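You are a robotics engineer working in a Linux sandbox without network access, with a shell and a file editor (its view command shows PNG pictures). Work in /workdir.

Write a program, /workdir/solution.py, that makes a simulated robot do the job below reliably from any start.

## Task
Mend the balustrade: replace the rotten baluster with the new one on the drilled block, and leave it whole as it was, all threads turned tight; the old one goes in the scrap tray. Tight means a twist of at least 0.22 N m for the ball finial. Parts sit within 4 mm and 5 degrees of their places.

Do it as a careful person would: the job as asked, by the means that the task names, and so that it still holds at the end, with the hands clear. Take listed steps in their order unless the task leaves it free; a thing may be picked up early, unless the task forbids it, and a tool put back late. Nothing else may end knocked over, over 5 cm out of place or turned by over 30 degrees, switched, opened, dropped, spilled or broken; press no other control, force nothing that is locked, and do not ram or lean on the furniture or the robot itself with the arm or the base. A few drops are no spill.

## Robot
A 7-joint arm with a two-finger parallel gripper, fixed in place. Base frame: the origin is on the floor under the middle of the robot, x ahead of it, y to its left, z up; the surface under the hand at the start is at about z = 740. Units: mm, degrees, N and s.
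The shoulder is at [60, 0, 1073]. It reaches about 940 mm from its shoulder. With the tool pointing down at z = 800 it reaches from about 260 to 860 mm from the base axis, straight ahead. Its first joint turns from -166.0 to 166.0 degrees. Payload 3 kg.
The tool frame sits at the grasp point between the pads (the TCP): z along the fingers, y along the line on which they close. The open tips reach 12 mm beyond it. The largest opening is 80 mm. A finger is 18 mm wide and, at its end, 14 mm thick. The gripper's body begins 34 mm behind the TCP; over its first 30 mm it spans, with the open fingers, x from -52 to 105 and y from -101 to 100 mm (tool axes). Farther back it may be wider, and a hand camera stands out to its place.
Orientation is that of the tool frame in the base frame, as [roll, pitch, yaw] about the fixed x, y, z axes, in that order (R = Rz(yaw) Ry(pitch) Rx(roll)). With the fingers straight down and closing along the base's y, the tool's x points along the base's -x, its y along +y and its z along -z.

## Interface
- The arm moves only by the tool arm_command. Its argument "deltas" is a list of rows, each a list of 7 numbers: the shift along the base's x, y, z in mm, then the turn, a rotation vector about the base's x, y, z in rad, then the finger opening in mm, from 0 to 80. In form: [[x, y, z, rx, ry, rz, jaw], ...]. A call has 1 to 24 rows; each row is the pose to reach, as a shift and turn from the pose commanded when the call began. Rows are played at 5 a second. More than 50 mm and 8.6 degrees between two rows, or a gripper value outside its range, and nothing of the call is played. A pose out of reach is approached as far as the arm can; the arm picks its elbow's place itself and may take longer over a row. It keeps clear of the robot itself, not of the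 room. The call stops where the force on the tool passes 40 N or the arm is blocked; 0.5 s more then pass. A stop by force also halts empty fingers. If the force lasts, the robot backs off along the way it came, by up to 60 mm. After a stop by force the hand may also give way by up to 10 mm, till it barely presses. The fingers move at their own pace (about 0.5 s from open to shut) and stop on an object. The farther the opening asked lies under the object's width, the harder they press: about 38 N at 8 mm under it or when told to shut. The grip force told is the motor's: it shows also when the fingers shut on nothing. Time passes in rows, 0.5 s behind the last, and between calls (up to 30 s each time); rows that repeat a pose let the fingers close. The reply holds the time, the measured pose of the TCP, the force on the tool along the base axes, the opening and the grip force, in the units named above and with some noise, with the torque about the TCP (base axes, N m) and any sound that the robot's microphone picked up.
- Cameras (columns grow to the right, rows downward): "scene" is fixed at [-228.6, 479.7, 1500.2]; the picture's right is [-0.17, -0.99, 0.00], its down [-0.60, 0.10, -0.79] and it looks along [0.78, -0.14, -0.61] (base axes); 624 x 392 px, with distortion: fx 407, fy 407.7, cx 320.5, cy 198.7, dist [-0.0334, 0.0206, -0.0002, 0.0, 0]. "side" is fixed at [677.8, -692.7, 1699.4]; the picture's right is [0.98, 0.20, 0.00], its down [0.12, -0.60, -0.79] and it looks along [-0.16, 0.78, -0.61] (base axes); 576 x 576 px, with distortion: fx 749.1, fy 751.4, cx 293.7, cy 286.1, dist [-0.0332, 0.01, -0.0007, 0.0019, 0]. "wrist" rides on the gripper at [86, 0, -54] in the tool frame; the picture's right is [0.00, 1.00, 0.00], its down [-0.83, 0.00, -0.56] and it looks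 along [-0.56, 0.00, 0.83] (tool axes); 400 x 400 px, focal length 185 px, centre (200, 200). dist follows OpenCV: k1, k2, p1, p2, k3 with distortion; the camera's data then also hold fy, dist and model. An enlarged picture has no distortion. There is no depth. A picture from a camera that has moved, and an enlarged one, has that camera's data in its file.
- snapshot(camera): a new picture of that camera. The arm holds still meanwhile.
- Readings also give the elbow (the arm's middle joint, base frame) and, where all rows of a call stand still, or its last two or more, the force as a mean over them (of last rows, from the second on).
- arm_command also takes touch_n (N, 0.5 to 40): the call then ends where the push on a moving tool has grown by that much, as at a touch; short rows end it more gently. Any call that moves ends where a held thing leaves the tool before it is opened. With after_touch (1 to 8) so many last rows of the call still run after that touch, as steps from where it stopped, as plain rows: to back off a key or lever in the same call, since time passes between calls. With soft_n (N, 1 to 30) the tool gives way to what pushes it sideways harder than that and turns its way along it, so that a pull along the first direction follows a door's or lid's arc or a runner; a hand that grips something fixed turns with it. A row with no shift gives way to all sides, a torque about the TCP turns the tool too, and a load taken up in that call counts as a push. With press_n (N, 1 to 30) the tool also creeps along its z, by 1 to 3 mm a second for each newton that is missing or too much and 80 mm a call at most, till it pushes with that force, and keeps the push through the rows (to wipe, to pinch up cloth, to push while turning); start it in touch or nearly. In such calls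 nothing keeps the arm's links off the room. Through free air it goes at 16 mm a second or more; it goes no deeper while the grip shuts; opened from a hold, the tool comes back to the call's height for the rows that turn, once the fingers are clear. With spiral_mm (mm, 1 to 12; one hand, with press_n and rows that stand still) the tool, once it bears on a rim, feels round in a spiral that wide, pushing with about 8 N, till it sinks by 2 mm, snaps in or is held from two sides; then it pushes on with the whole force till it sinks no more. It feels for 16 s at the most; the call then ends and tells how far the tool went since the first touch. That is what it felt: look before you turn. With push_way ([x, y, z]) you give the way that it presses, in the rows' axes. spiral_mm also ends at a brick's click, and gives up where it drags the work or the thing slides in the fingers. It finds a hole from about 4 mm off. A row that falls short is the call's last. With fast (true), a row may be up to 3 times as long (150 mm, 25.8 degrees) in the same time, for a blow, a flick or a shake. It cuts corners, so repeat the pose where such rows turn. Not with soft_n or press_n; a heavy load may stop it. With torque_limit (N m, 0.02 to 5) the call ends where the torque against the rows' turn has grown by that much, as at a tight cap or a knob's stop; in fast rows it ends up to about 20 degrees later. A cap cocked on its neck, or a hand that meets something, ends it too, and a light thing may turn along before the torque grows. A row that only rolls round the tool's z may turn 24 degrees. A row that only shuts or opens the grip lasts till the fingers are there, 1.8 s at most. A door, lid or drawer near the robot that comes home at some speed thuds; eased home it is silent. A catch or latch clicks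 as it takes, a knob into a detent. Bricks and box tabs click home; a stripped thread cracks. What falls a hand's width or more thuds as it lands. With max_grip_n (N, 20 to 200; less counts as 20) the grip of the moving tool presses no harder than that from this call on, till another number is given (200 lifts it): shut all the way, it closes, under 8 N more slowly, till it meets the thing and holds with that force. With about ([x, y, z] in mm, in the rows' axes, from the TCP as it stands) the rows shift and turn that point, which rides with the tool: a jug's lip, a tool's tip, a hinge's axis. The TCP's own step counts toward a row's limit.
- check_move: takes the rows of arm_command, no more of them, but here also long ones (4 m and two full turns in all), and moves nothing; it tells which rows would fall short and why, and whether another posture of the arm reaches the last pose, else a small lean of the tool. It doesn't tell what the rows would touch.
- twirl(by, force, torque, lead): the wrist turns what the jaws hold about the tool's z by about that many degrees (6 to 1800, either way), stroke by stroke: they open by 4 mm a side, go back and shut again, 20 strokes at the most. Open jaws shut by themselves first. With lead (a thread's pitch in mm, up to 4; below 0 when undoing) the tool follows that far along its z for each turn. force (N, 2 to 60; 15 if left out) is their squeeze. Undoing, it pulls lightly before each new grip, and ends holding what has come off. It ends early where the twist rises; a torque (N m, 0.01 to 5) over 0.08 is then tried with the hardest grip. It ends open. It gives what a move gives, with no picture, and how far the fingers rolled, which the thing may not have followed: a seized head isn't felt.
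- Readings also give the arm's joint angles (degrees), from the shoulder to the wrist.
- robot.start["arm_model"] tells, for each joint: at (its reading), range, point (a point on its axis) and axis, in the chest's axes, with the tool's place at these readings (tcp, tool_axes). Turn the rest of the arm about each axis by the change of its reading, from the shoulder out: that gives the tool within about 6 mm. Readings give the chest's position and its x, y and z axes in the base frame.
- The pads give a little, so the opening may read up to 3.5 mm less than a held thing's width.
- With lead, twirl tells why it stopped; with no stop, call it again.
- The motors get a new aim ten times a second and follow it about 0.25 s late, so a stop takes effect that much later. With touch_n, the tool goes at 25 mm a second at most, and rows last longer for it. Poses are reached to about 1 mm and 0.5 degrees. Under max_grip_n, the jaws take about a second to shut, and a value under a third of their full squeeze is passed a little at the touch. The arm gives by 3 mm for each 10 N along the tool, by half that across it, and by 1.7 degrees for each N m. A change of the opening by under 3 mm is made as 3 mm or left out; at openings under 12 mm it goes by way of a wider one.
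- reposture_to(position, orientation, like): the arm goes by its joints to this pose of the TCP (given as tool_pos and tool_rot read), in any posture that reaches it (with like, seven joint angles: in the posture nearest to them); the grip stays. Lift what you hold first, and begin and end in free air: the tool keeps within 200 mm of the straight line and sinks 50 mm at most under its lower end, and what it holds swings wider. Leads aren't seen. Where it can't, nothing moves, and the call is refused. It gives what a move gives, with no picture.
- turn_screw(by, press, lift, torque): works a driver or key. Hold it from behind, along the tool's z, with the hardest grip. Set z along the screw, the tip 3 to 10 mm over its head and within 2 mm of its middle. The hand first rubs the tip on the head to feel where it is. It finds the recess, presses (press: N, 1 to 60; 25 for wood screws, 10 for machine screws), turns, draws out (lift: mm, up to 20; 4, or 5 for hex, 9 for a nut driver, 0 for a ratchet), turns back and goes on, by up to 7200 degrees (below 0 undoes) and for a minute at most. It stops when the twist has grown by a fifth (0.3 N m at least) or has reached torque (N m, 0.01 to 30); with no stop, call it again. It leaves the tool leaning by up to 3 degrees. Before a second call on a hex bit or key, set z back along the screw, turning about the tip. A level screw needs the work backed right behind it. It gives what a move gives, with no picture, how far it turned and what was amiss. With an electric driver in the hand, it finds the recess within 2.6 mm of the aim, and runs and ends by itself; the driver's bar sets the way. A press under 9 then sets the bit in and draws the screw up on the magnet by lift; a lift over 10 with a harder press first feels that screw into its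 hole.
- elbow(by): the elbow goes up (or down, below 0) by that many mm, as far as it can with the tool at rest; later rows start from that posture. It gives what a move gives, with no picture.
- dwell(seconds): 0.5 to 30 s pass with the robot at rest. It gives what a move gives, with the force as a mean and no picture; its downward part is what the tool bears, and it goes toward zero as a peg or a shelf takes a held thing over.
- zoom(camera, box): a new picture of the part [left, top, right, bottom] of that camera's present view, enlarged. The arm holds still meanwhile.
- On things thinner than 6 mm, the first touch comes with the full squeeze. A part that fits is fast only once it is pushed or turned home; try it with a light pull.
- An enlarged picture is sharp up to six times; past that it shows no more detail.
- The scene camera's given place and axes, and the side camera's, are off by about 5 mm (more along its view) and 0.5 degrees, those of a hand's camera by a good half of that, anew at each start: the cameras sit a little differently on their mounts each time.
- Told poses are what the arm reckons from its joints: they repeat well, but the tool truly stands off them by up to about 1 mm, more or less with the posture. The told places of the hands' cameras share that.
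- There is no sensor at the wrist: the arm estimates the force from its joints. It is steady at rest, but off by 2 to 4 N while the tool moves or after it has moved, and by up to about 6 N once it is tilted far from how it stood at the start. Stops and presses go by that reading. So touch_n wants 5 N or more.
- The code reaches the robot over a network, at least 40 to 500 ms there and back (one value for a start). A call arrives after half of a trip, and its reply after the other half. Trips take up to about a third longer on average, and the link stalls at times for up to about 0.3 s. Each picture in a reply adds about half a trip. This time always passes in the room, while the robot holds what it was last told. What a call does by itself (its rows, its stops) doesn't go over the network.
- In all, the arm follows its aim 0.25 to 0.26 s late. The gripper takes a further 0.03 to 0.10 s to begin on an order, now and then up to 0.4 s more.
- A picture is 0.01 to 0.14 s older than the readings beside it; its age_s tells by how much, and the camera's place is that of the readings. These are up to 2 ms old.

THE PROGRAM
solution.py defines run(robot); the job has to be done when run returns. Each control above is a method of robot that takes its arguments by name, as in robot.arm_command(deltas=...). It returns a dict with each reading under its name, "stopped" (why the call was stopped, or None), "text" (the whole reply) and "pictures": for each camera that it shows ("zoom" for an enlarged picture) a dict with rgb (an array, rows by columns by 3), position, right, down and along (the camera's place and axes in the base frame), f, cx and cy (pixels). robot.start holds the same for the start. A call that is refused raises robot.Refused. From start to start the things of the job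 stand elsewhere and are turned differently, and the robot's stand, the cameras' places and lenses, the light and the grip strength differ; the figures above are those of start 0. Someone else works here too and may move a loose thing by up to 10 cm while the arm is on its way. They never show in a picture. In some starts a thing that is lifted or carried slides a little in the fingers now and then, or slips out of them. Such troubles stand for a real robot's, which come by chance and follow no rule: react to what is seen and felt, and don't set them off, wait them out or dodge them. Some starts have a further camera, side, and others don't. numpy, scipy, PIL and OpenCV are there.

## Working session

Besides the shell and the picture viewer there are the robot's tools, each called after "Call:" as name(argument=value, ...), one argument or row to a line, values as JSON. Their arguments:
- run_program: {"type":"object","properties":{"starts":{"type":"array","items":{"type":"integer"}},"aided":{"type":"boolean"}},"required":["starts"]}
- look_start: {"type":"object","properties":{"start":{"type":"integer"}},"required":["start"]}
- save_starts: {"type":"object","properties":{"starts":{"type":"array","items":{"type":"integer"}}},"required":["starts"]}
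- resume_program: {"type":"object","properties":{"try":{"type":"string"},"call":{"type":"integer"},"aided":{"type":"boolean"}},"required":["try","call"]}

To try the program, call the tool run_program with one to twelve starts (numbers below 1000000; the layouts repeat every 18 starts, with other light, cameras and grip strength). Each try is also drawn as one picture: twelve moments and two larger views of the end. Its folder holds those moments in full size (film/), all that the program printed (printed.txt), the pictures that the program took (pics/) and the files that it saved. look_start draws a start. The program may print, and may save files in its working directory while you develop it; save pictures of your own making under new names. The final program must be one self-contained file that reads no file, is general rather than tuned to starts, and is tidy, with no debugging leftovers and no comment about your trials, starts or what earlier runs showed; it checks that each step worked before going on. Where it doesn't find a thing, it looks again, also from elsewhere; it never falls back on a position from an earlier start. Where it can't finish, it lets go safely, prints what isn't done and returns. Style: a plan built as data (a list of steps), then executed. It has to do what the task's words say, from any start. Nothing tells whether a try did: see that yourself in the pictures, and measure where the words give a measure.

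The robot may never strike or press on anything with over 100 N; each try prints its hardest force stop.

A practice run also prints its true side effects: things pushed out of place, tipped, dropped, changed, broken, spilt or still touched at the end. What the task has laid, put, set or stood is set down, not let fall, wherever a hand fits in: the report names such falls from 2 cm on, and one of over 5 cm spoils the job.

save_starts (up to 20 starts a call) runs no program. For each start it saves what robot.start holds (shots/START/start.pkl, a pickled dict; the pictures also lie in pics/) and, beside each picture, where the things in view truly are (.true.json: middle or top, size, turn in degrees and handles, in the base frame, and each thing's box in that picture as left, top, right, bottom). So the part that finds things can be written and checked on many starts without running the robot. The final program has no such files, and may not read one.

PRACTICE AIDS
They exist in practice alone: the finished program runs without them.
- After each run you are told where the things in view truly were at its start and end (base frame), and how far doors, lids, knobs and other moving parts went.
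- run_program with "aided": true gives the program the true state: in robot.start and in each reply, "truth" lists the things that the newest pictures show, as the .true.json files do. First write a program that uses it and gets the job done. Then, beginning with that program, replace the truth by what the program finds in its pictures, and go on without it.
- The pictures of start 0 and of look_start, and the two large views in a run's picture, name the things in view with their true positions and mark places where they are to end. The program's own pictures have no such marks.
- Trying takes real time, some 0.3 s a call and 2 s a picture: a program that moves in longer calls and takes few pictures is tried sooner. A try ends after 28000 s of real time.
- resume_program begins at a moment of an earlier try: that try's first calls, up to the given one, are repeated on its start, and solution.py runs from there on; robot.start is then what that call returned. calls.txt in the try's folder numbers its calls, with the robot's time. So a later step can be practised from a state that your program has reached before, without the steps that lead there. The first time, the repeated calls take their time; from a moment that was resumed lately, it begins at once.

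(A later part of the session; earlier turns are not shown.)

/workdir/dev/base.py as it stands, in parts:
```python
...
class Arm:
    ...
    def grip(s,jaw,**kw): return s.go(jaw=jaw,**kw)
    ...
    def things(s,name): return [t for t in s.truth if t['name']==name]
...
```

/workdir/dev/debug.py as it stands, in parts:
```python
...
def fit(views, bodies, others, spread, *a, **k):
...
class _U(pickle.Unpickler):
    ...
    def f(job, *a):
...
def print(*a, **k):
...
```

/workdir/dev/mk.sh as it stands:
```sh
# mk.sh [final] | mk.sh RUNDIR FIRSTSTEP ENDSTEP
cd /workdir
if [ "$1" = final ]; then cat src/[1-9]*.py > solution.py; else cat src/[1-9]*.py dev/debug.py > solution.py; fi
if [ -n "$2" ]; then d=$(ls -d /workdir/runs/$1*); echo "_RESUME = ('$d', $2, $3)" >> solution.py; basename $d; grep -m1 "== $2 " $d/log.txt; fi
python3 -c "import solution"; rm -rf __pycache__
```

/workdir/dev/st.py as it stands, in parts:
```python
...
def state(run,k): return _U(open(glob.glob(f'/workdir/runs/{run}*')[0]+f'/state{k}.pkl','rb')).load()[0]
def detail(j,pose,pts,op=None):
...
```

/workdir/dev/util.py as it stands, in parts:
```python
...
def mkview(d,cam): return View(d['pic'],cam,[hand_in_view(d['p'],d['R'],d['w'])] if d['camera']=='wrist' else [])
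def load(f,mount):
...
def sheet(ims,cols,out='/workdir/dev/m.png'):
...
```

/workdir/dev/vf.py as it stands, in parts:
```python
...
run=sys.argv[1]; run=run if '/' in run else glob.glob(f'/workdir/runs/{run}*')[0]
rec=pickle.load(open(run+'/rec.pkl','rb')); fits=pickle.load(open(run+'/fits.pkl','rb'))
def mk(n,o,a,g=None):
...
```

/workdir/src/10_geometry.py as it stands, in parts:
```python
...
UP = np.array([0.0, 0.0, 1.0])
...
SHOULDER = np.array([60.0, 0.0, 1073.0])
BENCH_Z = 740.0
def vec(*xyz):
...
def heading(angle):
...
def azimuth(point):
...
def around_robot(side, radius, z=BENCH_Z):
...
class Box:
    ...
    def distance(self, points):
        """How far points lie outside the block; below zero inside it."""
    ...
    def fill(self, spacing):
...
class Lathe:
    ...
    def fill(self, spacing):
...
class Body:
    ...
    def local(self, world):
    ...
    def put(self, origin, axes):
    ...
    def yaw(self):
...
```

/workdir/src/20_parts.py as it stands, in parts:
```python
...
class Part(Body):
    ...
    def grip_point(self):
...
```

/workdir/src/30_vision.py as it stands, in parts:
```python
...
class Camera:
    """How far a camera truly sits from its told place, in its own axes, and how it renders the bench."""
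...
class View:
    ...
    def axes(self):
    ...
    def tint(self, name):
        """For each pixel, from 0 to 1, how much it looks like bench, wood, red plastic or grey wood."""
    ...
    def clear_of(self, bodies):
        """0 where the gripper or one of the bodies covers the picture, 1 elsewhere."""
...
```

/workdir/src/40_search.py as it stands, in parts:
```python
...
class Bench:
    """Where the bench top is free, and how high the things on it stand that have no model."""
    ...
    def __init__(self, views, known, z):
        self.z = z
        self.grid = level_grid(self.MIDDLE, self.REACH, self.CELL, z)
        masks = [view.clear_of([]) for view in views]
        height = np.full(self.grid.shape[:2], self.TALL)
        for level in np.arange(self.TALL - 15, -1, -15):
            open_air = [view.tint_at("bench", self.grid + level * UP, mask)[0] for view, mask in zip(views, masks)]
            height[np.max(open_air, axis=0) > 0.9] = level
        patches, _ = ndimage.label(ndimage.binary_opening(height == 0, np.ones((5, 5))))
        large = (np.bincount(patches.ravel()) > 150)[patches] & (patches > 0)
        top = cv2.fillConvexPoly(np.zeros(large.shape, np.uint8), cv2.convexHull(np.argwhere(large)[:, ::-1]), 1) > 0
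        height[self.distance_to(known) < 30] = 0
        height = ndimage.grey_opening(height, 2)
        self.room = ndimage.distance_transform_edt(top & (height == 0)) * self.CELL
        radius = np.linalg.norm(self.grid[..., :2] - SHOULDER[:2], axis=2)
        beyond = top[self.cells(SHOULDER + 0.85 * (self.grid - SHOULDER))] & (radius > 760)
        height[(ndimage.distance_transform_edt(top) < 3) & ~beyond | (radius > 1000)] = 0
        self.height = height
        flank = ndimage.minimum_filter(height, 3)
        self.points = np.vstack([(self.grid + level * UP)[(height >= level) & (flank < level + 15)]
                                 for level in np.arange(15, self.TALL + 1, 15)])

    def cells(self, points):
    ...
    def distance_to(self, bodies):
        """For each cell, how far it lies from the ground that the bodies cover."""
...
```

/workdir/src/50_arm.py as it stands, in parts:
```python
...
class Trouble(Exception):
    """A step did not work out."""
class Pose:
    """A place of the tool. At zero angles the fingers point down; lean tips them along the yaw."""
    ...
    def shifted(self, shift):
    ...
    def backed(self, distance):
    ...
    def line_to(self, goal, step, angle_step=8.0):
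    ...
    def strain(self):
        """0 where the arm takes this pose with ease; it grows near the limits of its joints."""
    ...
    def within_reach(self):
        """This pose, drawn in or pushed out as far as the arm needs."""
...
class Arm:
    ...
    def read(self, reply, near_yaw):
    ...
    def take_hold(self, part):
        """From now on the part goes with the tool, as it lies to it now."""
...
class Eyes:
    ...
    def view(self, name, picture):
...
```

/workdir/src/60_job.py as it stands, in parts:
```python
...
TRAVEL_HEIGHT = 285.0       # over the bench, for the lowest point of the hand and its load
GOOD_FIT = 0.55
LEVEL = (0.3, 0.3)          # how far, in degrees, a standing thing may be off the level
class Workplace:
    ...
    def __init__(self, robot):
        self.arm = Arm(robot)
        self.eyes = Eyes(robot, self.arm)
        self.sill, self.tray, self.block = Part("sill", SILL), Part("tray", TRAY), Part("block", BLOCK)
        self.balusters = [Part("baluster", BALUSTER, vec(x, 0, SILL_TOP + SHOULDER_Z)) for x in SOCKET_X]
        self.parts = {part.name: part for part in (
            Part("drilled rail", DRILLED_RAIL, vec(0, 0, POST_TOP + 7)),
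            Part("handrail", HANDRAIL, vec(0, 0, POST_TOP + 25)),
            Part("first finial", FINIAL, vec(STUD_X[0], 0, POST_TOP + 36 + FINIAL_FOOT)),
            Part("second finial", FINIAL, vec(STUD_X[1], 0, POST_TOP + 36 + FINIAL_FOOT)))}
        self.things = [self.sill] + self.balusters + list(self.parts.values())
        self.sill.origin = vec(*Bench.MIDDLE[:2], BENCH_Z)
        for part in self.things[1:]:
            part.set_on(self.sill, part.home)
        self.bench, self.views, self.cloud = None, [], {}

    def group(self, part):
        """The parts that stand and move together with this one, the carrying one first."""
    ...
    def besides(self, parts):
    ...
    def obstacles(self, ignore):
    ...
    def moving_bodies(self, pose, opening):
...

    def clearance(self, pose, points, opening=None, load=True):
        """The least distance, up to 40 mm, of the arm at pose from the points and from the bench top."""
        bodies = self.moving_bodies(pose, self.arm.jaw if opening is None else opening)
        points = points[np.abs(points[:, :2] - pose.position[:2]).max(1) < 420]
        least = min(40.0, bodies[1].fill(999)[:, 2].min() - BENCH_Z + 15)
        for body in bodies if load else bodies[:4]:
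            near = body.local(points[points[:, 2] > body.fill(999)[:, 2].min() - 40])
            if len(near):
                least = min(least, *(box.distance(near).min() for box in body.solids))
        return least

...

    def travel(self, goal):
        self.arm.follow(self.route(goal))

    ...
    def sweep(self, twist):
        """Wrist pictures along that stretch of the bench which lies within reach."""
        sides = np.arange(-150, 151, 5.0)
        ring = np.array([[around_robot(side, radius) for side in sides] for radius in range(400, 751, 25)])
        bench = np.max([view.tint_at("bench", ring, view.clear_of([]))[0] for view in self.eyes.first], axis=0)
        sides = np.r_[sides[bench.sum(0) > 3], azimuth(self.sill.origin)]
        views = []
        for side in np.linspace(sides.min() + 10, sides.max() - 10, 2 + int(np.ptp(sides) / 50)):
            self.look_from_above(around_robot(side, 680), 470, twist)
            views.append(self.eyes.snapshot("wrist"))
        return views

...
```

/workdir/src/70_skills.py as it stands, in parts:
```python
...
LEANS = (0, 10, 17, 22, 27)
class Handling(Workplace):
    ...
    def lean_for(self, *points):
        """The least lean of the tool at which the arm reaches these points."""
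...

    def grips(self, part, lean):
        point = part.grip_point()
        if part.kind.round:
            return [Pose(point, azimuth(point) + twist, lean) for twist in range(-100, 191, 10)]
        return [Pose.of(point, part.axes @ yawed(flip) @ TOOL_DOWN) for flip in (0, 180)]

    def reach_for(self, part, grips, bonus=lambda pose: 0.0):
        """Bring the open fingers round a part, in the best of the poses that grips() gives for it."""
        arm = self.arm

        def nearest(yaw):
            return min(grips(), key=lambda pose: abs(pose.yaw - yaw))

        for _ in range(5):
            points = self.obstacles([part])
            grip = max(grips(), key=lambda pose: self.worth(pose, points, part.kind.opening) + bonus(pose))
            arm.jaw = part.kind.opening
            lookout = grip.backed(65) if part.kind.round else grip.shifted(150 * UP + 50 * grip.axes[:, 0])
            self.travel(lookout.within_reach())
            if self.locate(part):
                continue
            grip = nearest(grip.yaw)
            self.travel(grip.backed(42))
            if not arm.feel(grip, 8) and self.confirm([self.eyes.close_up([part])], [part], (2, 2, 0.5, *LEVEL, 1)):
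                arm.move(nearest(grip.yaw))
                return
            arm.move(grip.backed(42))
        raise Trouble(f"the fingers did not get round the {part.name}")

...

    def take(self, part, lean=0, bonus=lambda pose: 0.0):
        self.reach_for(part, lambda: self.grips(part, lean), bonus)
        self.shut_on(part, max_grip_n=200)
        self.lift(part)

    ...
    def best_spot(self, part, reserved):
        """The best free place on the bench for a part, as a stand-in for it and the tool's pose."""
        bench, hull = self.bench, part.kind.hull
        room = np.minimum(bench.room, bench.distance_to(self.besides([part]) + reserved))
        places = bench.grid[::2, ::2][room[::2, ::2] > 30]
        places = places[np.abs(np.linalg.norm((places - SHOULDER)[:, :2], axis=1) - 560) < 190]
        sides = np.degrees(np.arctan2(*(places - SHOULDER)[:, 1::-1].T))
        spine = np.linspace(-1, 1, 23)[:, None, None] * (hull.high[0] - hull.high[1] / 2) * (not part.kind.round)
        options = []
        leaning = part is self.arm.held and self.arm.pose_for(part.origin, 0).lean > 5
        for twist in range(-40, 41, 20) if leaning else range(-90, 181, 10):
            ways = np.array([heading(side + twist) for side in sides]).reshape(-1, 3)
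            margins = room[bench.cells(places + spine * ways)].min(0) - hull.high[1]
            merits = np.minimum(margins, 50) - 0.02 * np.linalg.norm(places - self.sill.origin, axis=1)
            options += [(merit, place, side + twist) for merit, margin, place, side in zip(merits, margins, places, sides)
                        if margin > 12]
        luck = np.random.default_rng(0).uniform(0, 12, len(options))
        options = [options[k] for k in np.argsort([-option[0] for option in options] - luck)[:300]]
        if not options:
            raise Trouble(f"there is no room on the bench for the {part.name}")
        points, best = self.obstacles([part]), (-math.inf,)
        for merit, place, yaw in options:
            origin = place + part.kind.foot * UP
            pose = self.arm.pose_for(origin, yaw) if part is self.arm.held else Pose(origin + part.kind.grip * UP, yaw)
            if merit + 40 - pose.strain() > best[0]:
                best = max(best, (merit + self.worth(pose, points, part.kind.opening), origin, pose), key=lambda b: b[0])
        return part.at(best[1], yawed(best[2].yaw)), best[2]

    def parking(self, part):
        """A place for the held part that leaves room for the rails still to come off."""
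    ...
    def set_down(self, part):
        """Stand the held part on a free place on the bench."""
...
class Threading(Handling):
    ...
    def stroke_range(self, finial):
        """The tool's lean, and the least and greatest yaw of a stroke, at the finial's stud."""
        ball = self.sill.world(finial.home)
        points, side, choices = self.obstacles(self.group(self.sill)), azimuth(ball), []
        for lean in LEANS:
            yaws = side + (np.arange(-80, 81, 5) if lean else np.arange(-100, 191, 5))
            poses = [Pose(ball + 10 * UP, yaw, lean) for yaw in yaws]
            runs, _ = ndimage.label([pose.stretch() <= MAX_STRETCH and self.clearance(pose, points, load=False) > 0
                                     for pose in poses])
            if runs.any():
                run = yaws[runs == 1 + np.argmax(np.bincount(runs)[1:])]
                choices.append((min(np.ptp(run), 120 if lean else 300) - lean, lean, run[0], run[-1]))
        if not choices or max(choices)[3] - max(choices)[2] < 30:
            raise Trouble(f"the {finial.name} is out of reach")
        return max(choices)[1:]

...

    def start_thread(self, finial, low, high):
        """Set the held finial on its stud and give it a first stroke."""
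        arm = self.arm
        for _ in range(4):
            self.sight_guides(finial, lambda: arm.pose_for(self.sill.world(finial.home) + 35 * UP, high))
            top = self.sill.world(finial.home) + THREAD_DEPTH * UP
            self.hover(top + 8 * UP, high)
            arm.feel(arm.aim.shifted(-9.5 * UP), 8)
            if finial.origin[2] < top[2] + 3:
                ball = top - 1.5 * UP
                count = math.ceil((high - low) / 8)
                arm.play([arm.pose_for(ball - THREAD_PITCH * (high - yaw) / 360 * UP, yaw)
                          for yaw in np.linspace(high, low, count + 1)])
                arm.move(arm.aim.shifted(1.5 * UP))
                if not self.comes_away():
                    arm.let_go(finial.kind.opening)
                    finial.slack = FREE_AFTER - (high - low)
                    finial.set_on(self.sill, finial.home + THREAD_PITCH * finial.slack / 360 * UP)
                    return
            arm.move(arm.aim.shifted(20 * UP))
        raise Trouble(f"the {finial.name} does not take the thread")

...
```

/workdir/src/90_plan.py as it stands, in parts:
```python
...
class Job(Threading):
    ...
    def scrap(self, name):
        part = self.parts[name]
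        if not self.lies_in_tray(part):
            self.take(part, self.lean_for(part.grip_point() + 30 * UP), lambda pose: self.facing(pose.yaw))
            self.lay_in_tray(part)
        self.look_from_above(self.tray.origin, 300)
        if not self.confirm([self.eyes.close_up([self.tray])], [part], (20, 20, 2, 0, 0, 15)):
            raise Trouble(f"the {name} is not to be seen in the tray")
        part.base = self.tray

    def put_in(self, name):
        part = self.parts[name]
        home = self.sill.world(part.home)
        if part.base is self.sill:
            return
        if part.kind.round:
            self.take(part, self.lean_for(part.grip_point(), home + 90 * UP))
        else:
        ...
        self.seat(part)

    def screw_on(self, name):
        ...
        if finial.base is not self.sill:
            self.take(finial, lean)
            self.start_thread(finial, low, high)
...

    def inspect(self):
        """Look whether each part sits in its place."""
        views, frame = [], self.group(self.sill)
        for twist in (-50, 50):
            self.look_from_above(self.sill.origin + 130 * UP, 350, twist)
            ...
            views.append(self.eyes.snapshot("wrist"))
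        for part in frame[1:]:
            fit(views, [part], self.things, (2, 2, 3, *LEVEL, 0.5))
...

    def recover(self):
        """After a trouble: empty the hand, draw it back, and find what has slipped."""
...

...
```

```bash
cd /workdir && python3 - <<'E'
s=open('src/60_job.py').read()
i=s.index('    def clearance(self'); j=s.index('    def travel(self')
s=s[:i]+'''    def gaps(self, pose, points, opening=None):
        """How far, up to 40 mm, the fingers, gripper, wrist, forearm and load stay from the points and the bench."""
        points, gaps = points[np.abs(points[:, :2] - pose.position[:2]).max(1) < 420], []
        for body in self.moving_bodies(pose, self.arm.jaw if opening is None else opening):
            lowest = body.fill(999)[:, 2].min()
            near = body.local(points[points[:, 2] > lowest - 40])
            over_bench = 4 * (lowest - BENCH_Z) if body.name in ("gripper", "wrist", "forearm") else 40.0
            gaps.append(min(40.0, over_bench, *(box.distance(near).min() for box in body.solids if len(near))))
        return np.array(gaps)

    def worth(self, pose, points, opening=None):
        """How good a pose is to grip or let go in, with the way to it."""
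        return min(self.gaps(pose.backed(back), points, opening)[:4].min() for back in (0, 65)) - pose.strain()

    def way_up(self, pose, points):
        """Where the hand has to go from pose so that it can rise without brushing or hooking anything."""
        wanted, choices = np.minimum(self.gaps(pose, points), 14) - 2, []
        ways = [-pose.axes[:, 2]] + [heading(angle) for angle in range(0, 360, 45)]
        for shift in [0 * UP] + [length * way for length in (30, 70, 120) for way in ways]:
            via = pose.shifted(shift)
            top = via.shifted(max(0, BENCH_Z + TRAVEL_HEIGHT - via.position[2]) * UP)
            lack = max(0, via.strain() - pose.strain() - 2) + max(
                0, *((wanted - self.gaps(p, points)).max() for p in pose.line_to(via, 15) + via.line_to(top, 15)))
            choices.append((lack + 0.03 * np.linalg.norm(shift), via))
            if lack == 0:
                break
        return min(choices, key=lambda choice: choice[0])[1]

    def route(self, goal):
        """The poses that lead to goal: straight if that is short and clear, else over the top of all things."""
        start, points = self.arm.aim, self.obstacles([])
        if np.linalg.norm((goal.position - start.position)[:2]) < 160:
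            straight = start.line_to(goal, 20.0)
            wanted = np.minimum(np.minimum(self.gaps(start, points), self.gaps(goal, points)), 22) - 3
            if all((self.gaps(pose, points) >= wanted).all() for pose in straight):
                return straight
        hang = max(pose.position[2] - body.fill(999)[:, 2].min()
                   for pose in start.line_to(goal, 999, 15) + [start] for body in self.moving_bodies(pose, 80))
        out, back = self.way_up(start, points), self.way_up(goal, points)
        ends = [vec(azimuth(p.position), np.linalg.norm((p.position - SHOULDER)[:2]),
                    max(p.position[2], BENCH_Z + TRAVEL_HEIGHT + hang), *p.angles) for p in (out, back)]
        poses = start.line_to(out, 10.0)
        for t in np.linspace(0, 1, 2 + int(abs(ends[1][0] - ends[0][0]) / 20)):
            side, radius, z, *angles = ends[0] + t * (ends[1] - ends[0])
            way = Pose(around_robot(side, radius, z), *angles).within_reach()
            poses += [pose.within_reach() for pose in poses[-1].line_to(way, 40.0)]
        return poses + poses[-1].line_to(back, 20.0) + back.line_to(goal, 10.0)

'''+s[j:]
open('src/60_job.py','w').write(s)

s=open('src/70_skills.py').read()
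s=s.replace('''    def grips(self, part, lean):
        point = part.grip_point()
        if part.kind.round:
            return [Pose(point, azimuth(point) + twist, lean) for twist in range(-100, 191, 10)]
''','''    def grips(self, part, leans):
        point = part.grip_point()
        if part.kind.round:
            return [Pose(point, azimuth(point) + twist, lean) for twist in range(-100, 191, 10) for lean in leans]
''')
s=s.replace('''        def nearest(yaw):
            return min(grips(), key=lambda pose: abs(pose.yaw - yaw))
''','''        def nearest(grip):
            return min(grips(), key=lambda pose: np.linalg.norm(pose.angles - grip.angles))
''').replace("nearest(grip.yaw)","nearest(grip)")
s=s.replace('''    def take(self, part, lean=0, bonus=lambda pose: 0.0):
        self.reach_for(part, lambda: self.grips(part, lean), bonus)''','''    def take(self, part, leans=(0,), bonus=lambda pose: 0.0):
        self.reach_for(part, lambda: self.grips(part, leans), bonus)''')
s=s.replace("self.clearance(pose, points, load=False) > 0","self.gaps(pose, points)[:4].min() > 0")
s=s.replace('''        places = bench.grid[::2, ::2]''','''        tall = [thing for thing in self.besides([part]) if thing.fill(999)[:, 2].max() > BENCH_Z + 100]
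        elbow_room = np.minimum(bench.distance_to(tall), ndimage.distance_transform_edt(bench.height < 100) * bench.CELL + 60)
        places = bench.grid[::2, ::2]''')
s=s.replace("range(-40, 41, 20) if leaning else range(-90, 181, 10):","range(-40, 41, 20) if leaning else range(-90, 181, 30 if part.kind.round else 10):")
s=s.replace('''            margins = room[bench.cells(places + spine * ways)].min(0) - hull.high[1]
            merits = np.minimum(margins, 50) - 0.02 * np.linalg.norm(places - self.sill.origin, axis=1)
''','''            margins = room[bench.cells(places + spine * ways)].min(0) - hull.high[1]
            merits = (np.minimum(margins, 50) + 0.25 * np.minimum(elbow_room[bench.cells(places)], 210)
                      - 0.02 * np.linalg.norm(places - self.sill.origin, axis=1))
''')
s=s.replace('''    def start_thread(self''','''    def fetch(self, finial, lean):
        """Take a finial up at the lean that its stud needs. One that is hemmed in goes to a freer place first."""
        for leans in (LEANS, LEANS, [lean]):
            self.take(finial, leans, lambda pose: 30.0 * (pose.lean == lean))
            if abs(self.arm.aim.lean - lean) < 3:
                return
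            self.set_down(finial)

    def start_thread(self''')
open('src/70_skills.py','w').write(s)

s=open('src/90_plan.py').read()
s=s.replace("self.take(part, self.lean_for(part.grip_point() + 30 * UP), lambda","self.take(part, [self.lean_for(part.grip_point() + 30 * UP)], lambda")
s=s.replace("self.take(part, self.lean_for(part.grip_point(), home + 90 * UP))","self.take(part, [self.lean_for(part.grip_point(), home + 90 * UP)])")
s=s.replace("self.take(finial, lean)","self.fetch(finial, lean)")
i=s.index("        for part in frame[1:]:"); j=s.index("    def recover")
s=s[:i]+'''        for name in ("new baluster", "handrail", "first finial", "second finial"):
            if fit(views, [self.parts[name]], self.things, (1, 1, 0.7, *LEVEL, 0.3)) < GOOD_FIT - 0.1:
                raise Trouble(f"the {name} is not seen in its place")

'''+s[j:]
s=s.replace("views, frame = [], self.group(self.sill)\n        for twist in (-50","views = []\n        for twist in (-50")
open('src/90_plan.py','w').write(s)
E
cat > dev/x1.py <<'E'
exec(open('/workdir/dev/st.py').read())
import time
for run,moved in (('023_start9',None),('023_start11',(484.7,-121.9,769))):
    j=state(run,11); f=j.parts['second finial']
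    if moved: f.origin=vec(*moved)
    lean,lo,hi=j.stroke_range(f); pts=j.obstacles([f]); t=time.time()
    g=max(j.grips(f,LEANS),key=lambda p:j.worth(p,pts,52)+30*(p.lean==lean)); j.arm.jaw=52
    print(run,lean,g.position,g.angles,'az',azimuth(g.position),j.worth(g,pts,52),time.time()-t)
    t=time.time(); r=j.route(g.backed(65)); print(len(r),np.min([j.gaps(p,pts) for p in r],0),j.way_up(g.backed(65),pts).position-g.backed(65).position,time.time()-t)
ims=[]
for r in sorted(glob.glob('/workdir/runs/02[23]_*'))+glob.glob('/workdir/runs/015_start13'):
    try: j=state(r.split('/')[-1],2)
    except Exception: continue
    out=[]; t=time.time(); im=np.dstack([np.minimum(j.bench.room*20,90)]*3).astype(np.uint8); im[j.bench.height>100]=(0,0,160)
    for th in j.things: im[j.bench.cells(th.fill(7))]=(200,100,0)
    for n in ('first finial','second finial','handrail','drilled rail'):
        p=j.parts[n]; p.base=None; lean=j.stroke_range(p)[0] if p.kind.round else 0
        j.arm.tool=j.arm.aim=Pose(p.grip_point(),azimuth(p.origin) if p.kind.round else p.yaw(),lean); j.arm.take_hold(p)
        spot,pose=j.parking(p); w=j.worth(pose,j.obstacles([p]),p.kind.opening); j.arm.held=None; p.put(*spot.pose())
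        out.append('%d/%d'%(j.bench.distance_to([j.sill])[j.bench.cells(p.origin)],w)); im[j.bench.cells(p.fill(7))]=(0,255,0)
    print(r[-8:],*out,'%.0fs'%(time.time()-t)); ims.append(cv2.resize(im[::-1,::-1][:130],None,fx=2,fy=2,interpolation=0))
sheet(ims,4)
E
python3 dev/x1.py
```

```text
023_start9 0 [539.39 329.91 768.67] [4.54 0.   0.  ] az 34.535329916671856 0.8256855086838684 1.9794280529022217
23 [24.59  2.23 16.06 20.65] [0. 0. 0.] 0.17589187622070312
023_start11 0 [ 484.7 -121.9  769. ] [3.99 0.   0.  ] az -16.014862568815794 -23.04911621062692 1.241696834564209
32 [24.78 -5.05 40.   40.  ] [0. 0. 0.] 0.14034771919250488
2_start0 202/40 270/40 374/19 176/40 4s
2_start2 335/14 120/-21 136/14 404/20 23s
2_start4 496/33 528/33 162/37 152/38 4s
2_start6 271/40 500/40 141/40 221/37 3s
2_start7 295/32 300/40 161/35 208/40 6s
3_start1 214/40 565/40 487/38 379/24 8s
_start10 123/39 354/27 443/11 517/26 13s
_start11 381/38 259/33 333/20 176/40 9s
3_start5 290/40 371/33 126/-8 201/40 17s
3_start8 310/33 250/24 136/-4 150/12 22s
3_start9 294/40 344/22 255/3 176/26 10s
_start13 670/40 184/30 624/36 160/35 4s
```

View /workdir/dev/m.png

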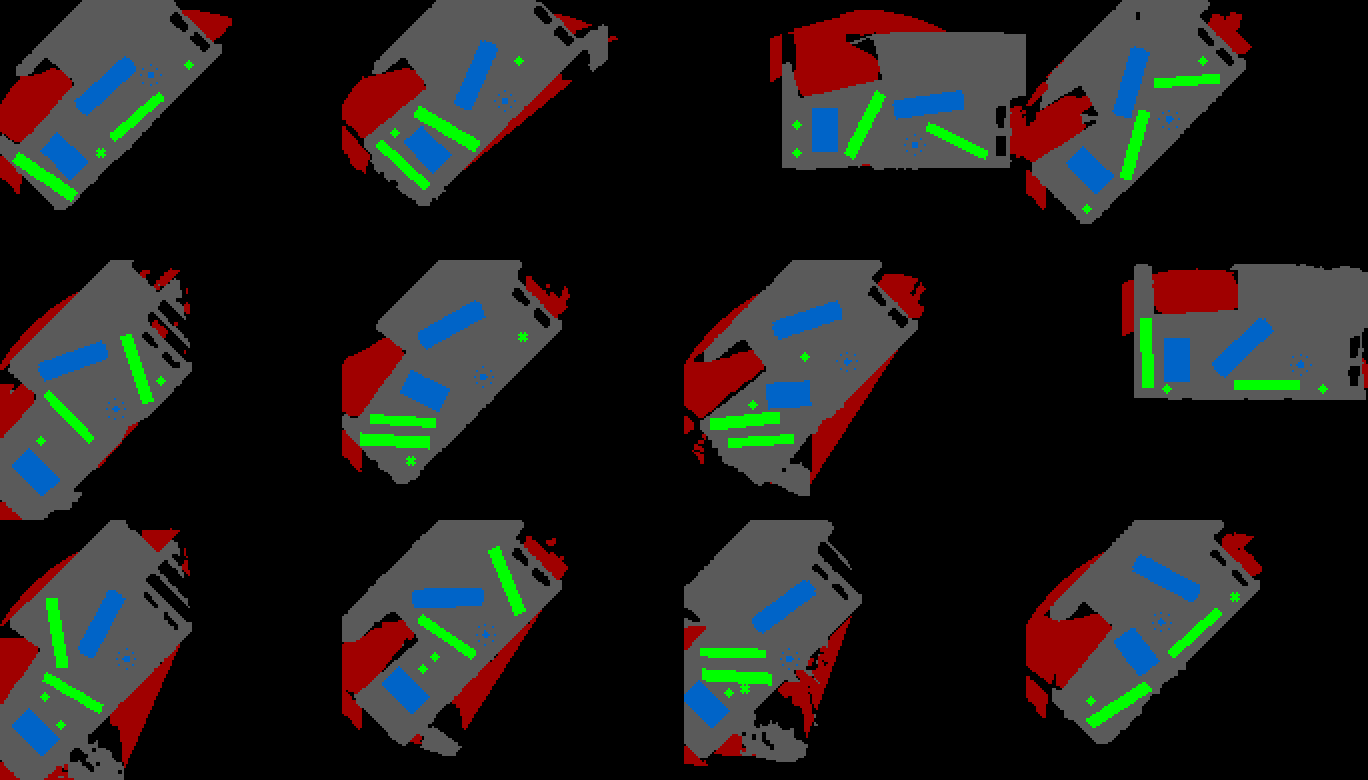

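```bash
cd /workdir && cat > dev/x3.py <<'E'
import sys,glob as G; runs=sys.argv[1:]; ims=[]
for r in runs:
  sys.argv=['x',r]; exec(open('/workdir/dev/vf.py').read())
  f=[f for f in fits if 'survey' in f['who'] or 'seek' in f['who']]
  f=max(fits,key=lambda f:len(f['views'])); c=Camera(); c.shift,c.rotation,c.bench_colour=f['cam']
  vs=[mkview(rec[n],c) for n in f['views']]
  for v in (vs[1],vs[-1]):
    im=v.rgb[...,::-1].copy(); m=v.tint('bench')>.5; im2=im.copy(); im2[m]=im2[m]//2+np.uint8([0,0,127]); ims+=[cv2.resize(im,(330,330)),cv2.resize(im2,(330,330))]
sheet(ims,4)
E
python3 dev/x3.py 023_start9 023_start10 023_start5
```

```text
(no output)
```

View /workdir/dev/m.png

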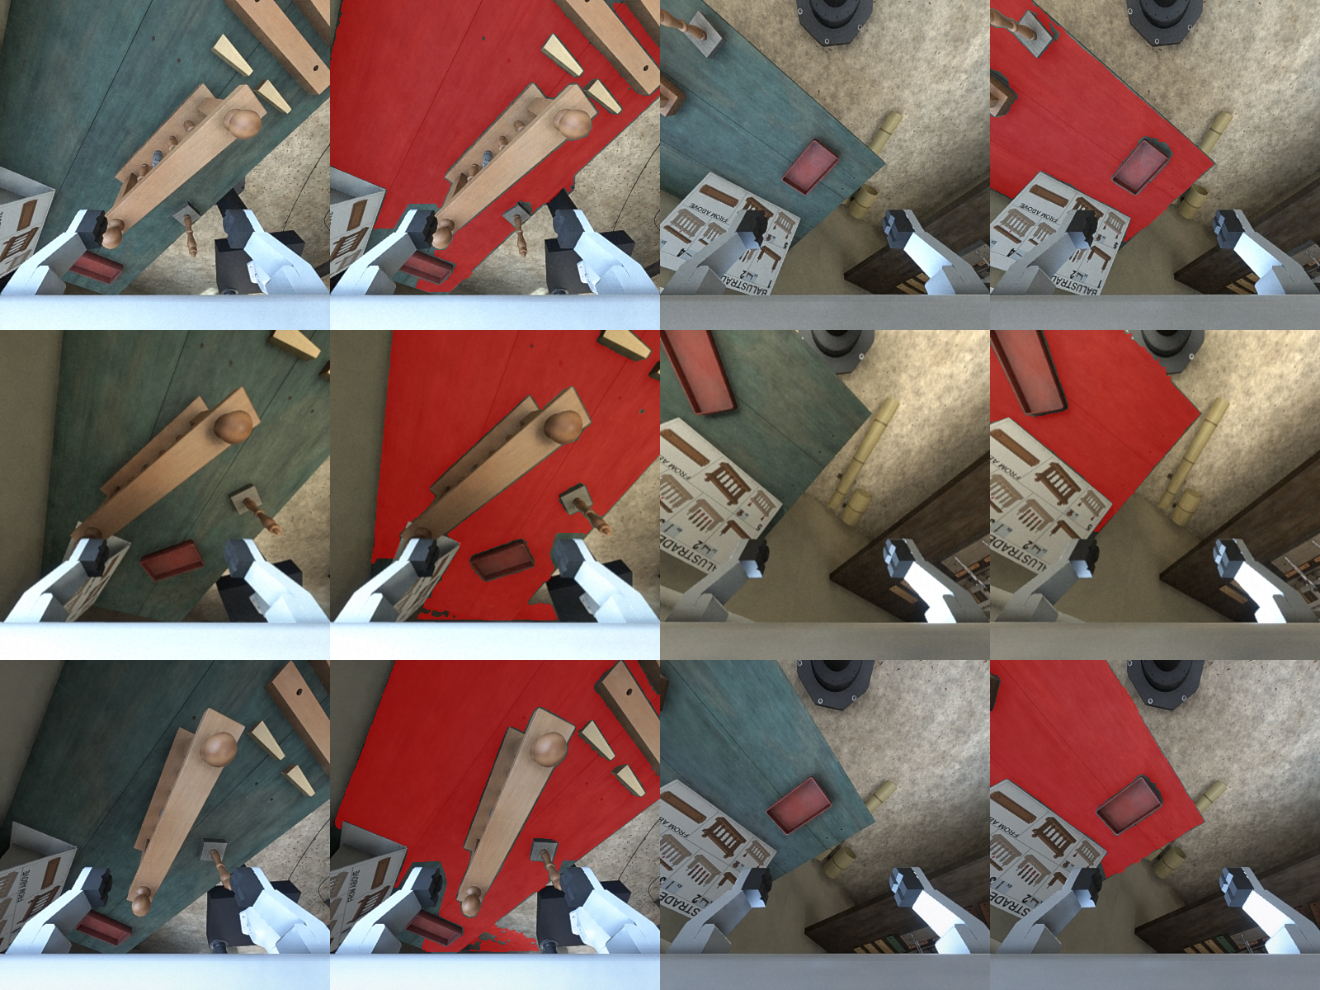

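```bash
cd /workdir && python3 - <<'E'
s=open('src/40_search.py').read()
s=s.replace("        masks = [view.clear_of([]) for view in views]\n        height","        masks = [cv2.erode(view.clear_of([]), np.ones((131, 41))) for view in views]    # the bright hand tints what is near it\n        height")
open('src/40_search.py','w').write(s)
E
cat > dev/x4.py <<'E'
import sys,glob as G,time
exec(open('/workdir/dev/st.py').read()); ims=[]
for r in sorted(G.glob('/workdir/runs/02[23]_*'))+G.glob('/workdir/runs/015_start13'):
    try: j=state(r.split('/')[-1],2)
    except Exception: continue
    rec=pickle.load(open(r+'/rec.pkl','rb')); fits=pickle.load(open(r+'/fits.pkl','rb'))
    f=max(fits,key=lambda f:len(f['views'])); c=Camera(); c.shift,c.rotation,c.bench_colour=f['cam']
    j.bench=Bench([mkview(rec[n],c) for n in f['views']],j.things,j.sill.origin[2])
    out=[]; t=time.time(); im=np.dstack([np.minimum(j.bench.room*20,90)]*3).astype(np.uint8); im[j.bench.height>20]=(0,120,160); im[j.bench.height>100]=(0,0,160)
    for th in j.things: im[j.bench.cells(th.fill(7))]=(200,100,0)
    for n in ('first finial','second finial','handrail','drilled rail'):
        p=j.parts[n]; p.base=None; lean=j.stroke_range(p)[0] if p.kind.round else 0
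        j.arm.tool=j.arm.aim=Pose(p.grip_point(),azimuth(p.origin) if p.kind.round else p.yaw(),lean); j.arm.take_hold(p)
        spot,pose=j.parking(p); w=j.worth(pose,j.obstacles([p]),p.kind.opening); j.arm.held=None; p.put(*spot.pose())
        out.append('%d/%d'%(j.bench.distance_to([j.sill])[j.bench.cells(p.origin)],w)); im[j.bench.cells(p.fill(7))]=(0,255,0)
    im[j.bench.cells(vec(0,0,0))]=255
    print(r[-8:],*out,'%.0fs'%(time.time()-t),end=' | '); ims.append(cv2.resize(im[::-1,::-1][:130],None,fx=2,fy=2,interpolation=0))
sheet(ims,4)
E
python3 dev/x4.py
```

```text
2_start0 202/40 270/40 358/8 176/40 3s | 2_start2 260/40 182/38 158/25 404/20 7s | 2_start4 496/33 531/29 155/32 152/38 11s | 2_start6 212/40 500/40 141/40 182/34 8s | 2_start7 224/40 456/37 313/35 223/40 4s | 3_start1 214/40 335/40 111/16 460/40 10s | _start10 264/38 563/40 120/18 510/39 11s | _start11 381/38 277/33 331/20 176/40 10s | 3_start5 277/37 275/39 210/38 260/22 9s | 3_start8 310/40 270/40 136/13 170/40 6s | 3_start9 144/40 260/40 201/30 261/20 2s | _start13 670/40 164/36 572/30 160/35 5s | 
```

View /workdir/dev/m.png

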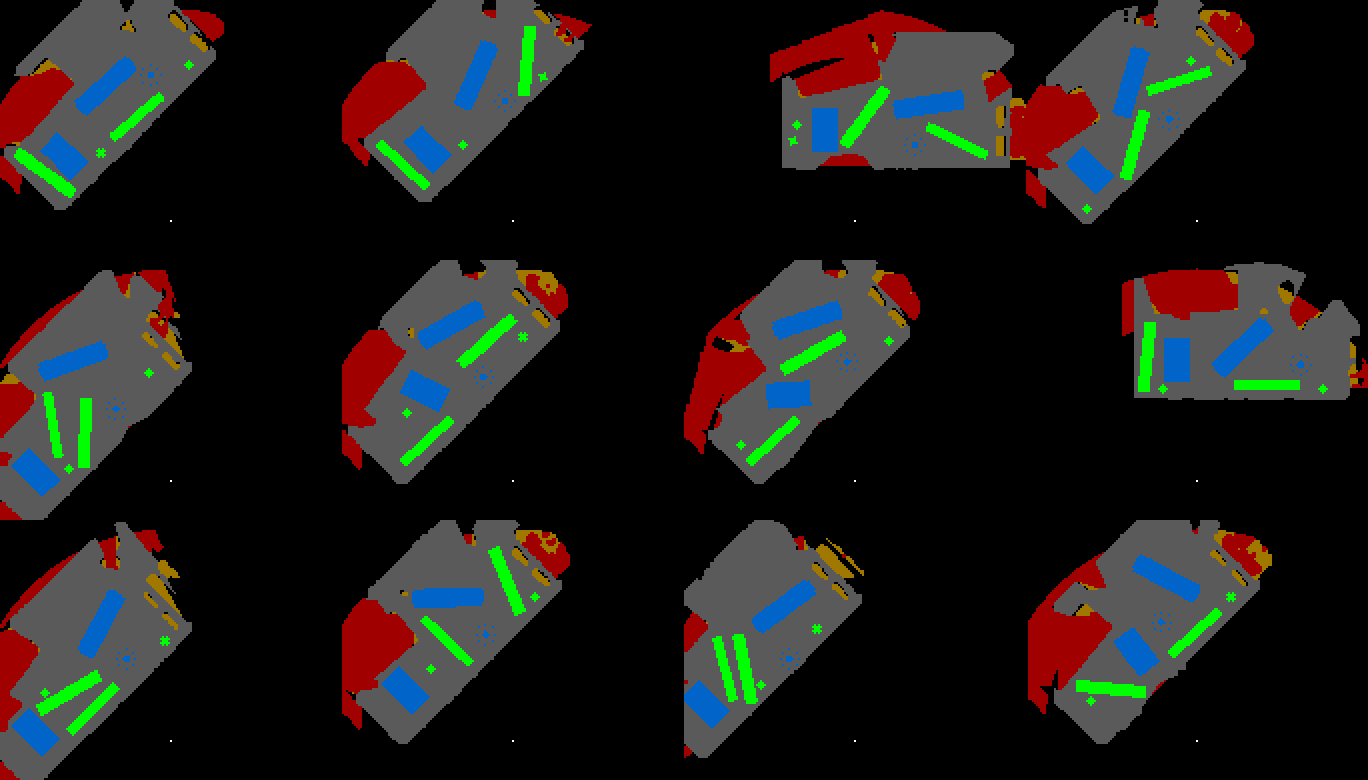

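```bash
cd /workdir && python3 - <<'E'
s=open('src/40_search.py').read()
s=s.replace("        masks = [cv2.erode(view.clear_of([]), np.ones((131, 41))) for view in views]    # the bright hand tints what is near it\n","""        # The bright hand tints the picture near it, so that part counts half.
        masks = [(view.clear_of([]) + cv2.erode(view.clear_of([]), np.ones((131, 41)))) / 2 for view in views]
""").replace("height[np.max(open_air, axis=0) > 0.9] = level","height[np.sum(open_air, axis=0) > 0.9] = level")
open('src/40_search.py','w').write(s)
E
python3 dev/x4.py; cat > dev/x1.py <<'E'
exec(open('/workdir/dev/st.py').read())
j=state('023_start11',11); f=j.parts['second finial']; f.origin=vec(484.7,-121.9,769); pts=j.obstacles([f]); print()
for lean in (-40,-25,-12,0,10,17,27):
    g=max(j.grips(f,[lean]),key=lambda p:j.worth(p,pts,52)); print(lean,round(g.yaw-azimuth(g.position)),'%.0f strain %.0f'%(j.worth(g,pts,52),g.strain()),detail(j,g,pts,52),'|',detail(j,g.backed(65),pts,52))
E
python3 dev/x1.py
```

```text
2_start0 411/40 270/40 147/34 191/40 3s | 2_start2 265/40 182/38 145/37 404/20 5s | 2_start4 496/33 531/29 155/32 152/38 13s | 2_start6 271/40 500/40 141/40 221/37 3s | 2_start7 224/40 362/40 367/40 196/40 3s | 3_start1 214/40 565/40 487/38 379/24 8s | _start10 264/38 623/37 512/40 462/26 7s | _start11 148/35 381/38 333/20 148/40 12s | 3_start5 347/40 277/37 202/39 205/29 3s | 3_start8 310/40 270/40 136/13 170/40 5s | 3_start9 260/40 144/40 201/35 219/21 1s | _start13 670/40 164/36 545/40 160/35 4s | 
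-40 -90 -5 strain 0 fing:[68, 69, 2, 6] grip:[-5, 16, 21] wris:[11] fore:[45] | fing:[81, 99, 42, 56] grip:[29, 14, 50] wris:[72] fore:[99]
-25 -90 -12 strain 0 fing:[68, 69, 2, 7] grip:[-12, 33, -2] wris:[-2] fore:[69] | fing:[81, 99, 36, 39] grip:[4, 14, 18] wris:[60] fore:[99]
-12 150 -22 strain 15 fing:[28, 35, 51, 55] grip:[25, 11, -7] wris:[30] fore:[99] | fing:[54, 59, 76, 89] grip:[27, 4, 12] wris:[63] fore:[99]
0 20 -23 strain 0 fing:[29, 30, 53, 53] grip:[14, 73, -23] wris:[2] fore:[91] | fing:[55, 56, 69, 67] grip:[-5, 76, 2] wris:[44] fore:[99]
10 30 -11 strain 12 fing:[23, 29, 56, 59] grip:[17, 72, 1] wris:[24] fore:[99] | fing:[58, 66, 78, 81] grip:[19, 99, 14] wris:[60] fore:[99]
17 40 -3 strain 18 fing:[17, 27, 59, 63] grip:[18, 70, 15] wris:[29] fore:[99] | fing:[59, 71, 82, 92] grip:[33, 99, 31] wris:[71] fore:[99]
27 70 -10 strain 9 fing:[1, 15, 67, 69] grip:[-1, 54, 17] wris:[11] fore:[91] | fing:[51, 61, 85, 99] grip:[25, 99, 41] wris:[75] fore:[99]
```

View /workdir/dev/m.png

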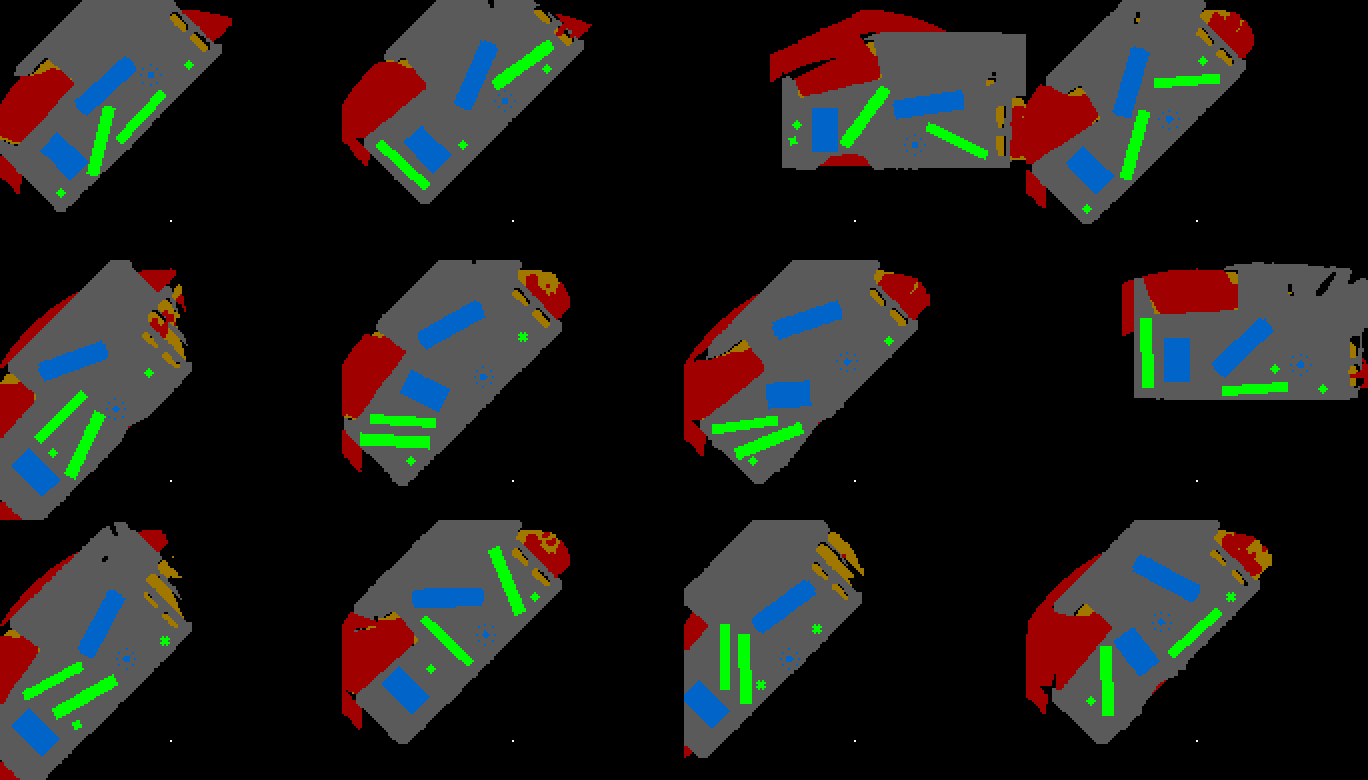

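```bash
cd /workdir && python3 - <<'E'
s=open('src/60_job.py').read()
s=s.replace("        return min(self.gaps(pose.backed(back), points, opening)[:4].min() for back in (0, 65)) - pose.strain()\n","        gap = min(self.gaps(pose.backed(back), points, opening)[:4].min() for back in (0, 65))\n        return min(gap, 3 * gap) - pose.strain()\n")
open('src/60_job.py','w').write(s)
E
sh dev/mk.sh
```

```text
(no output)
```

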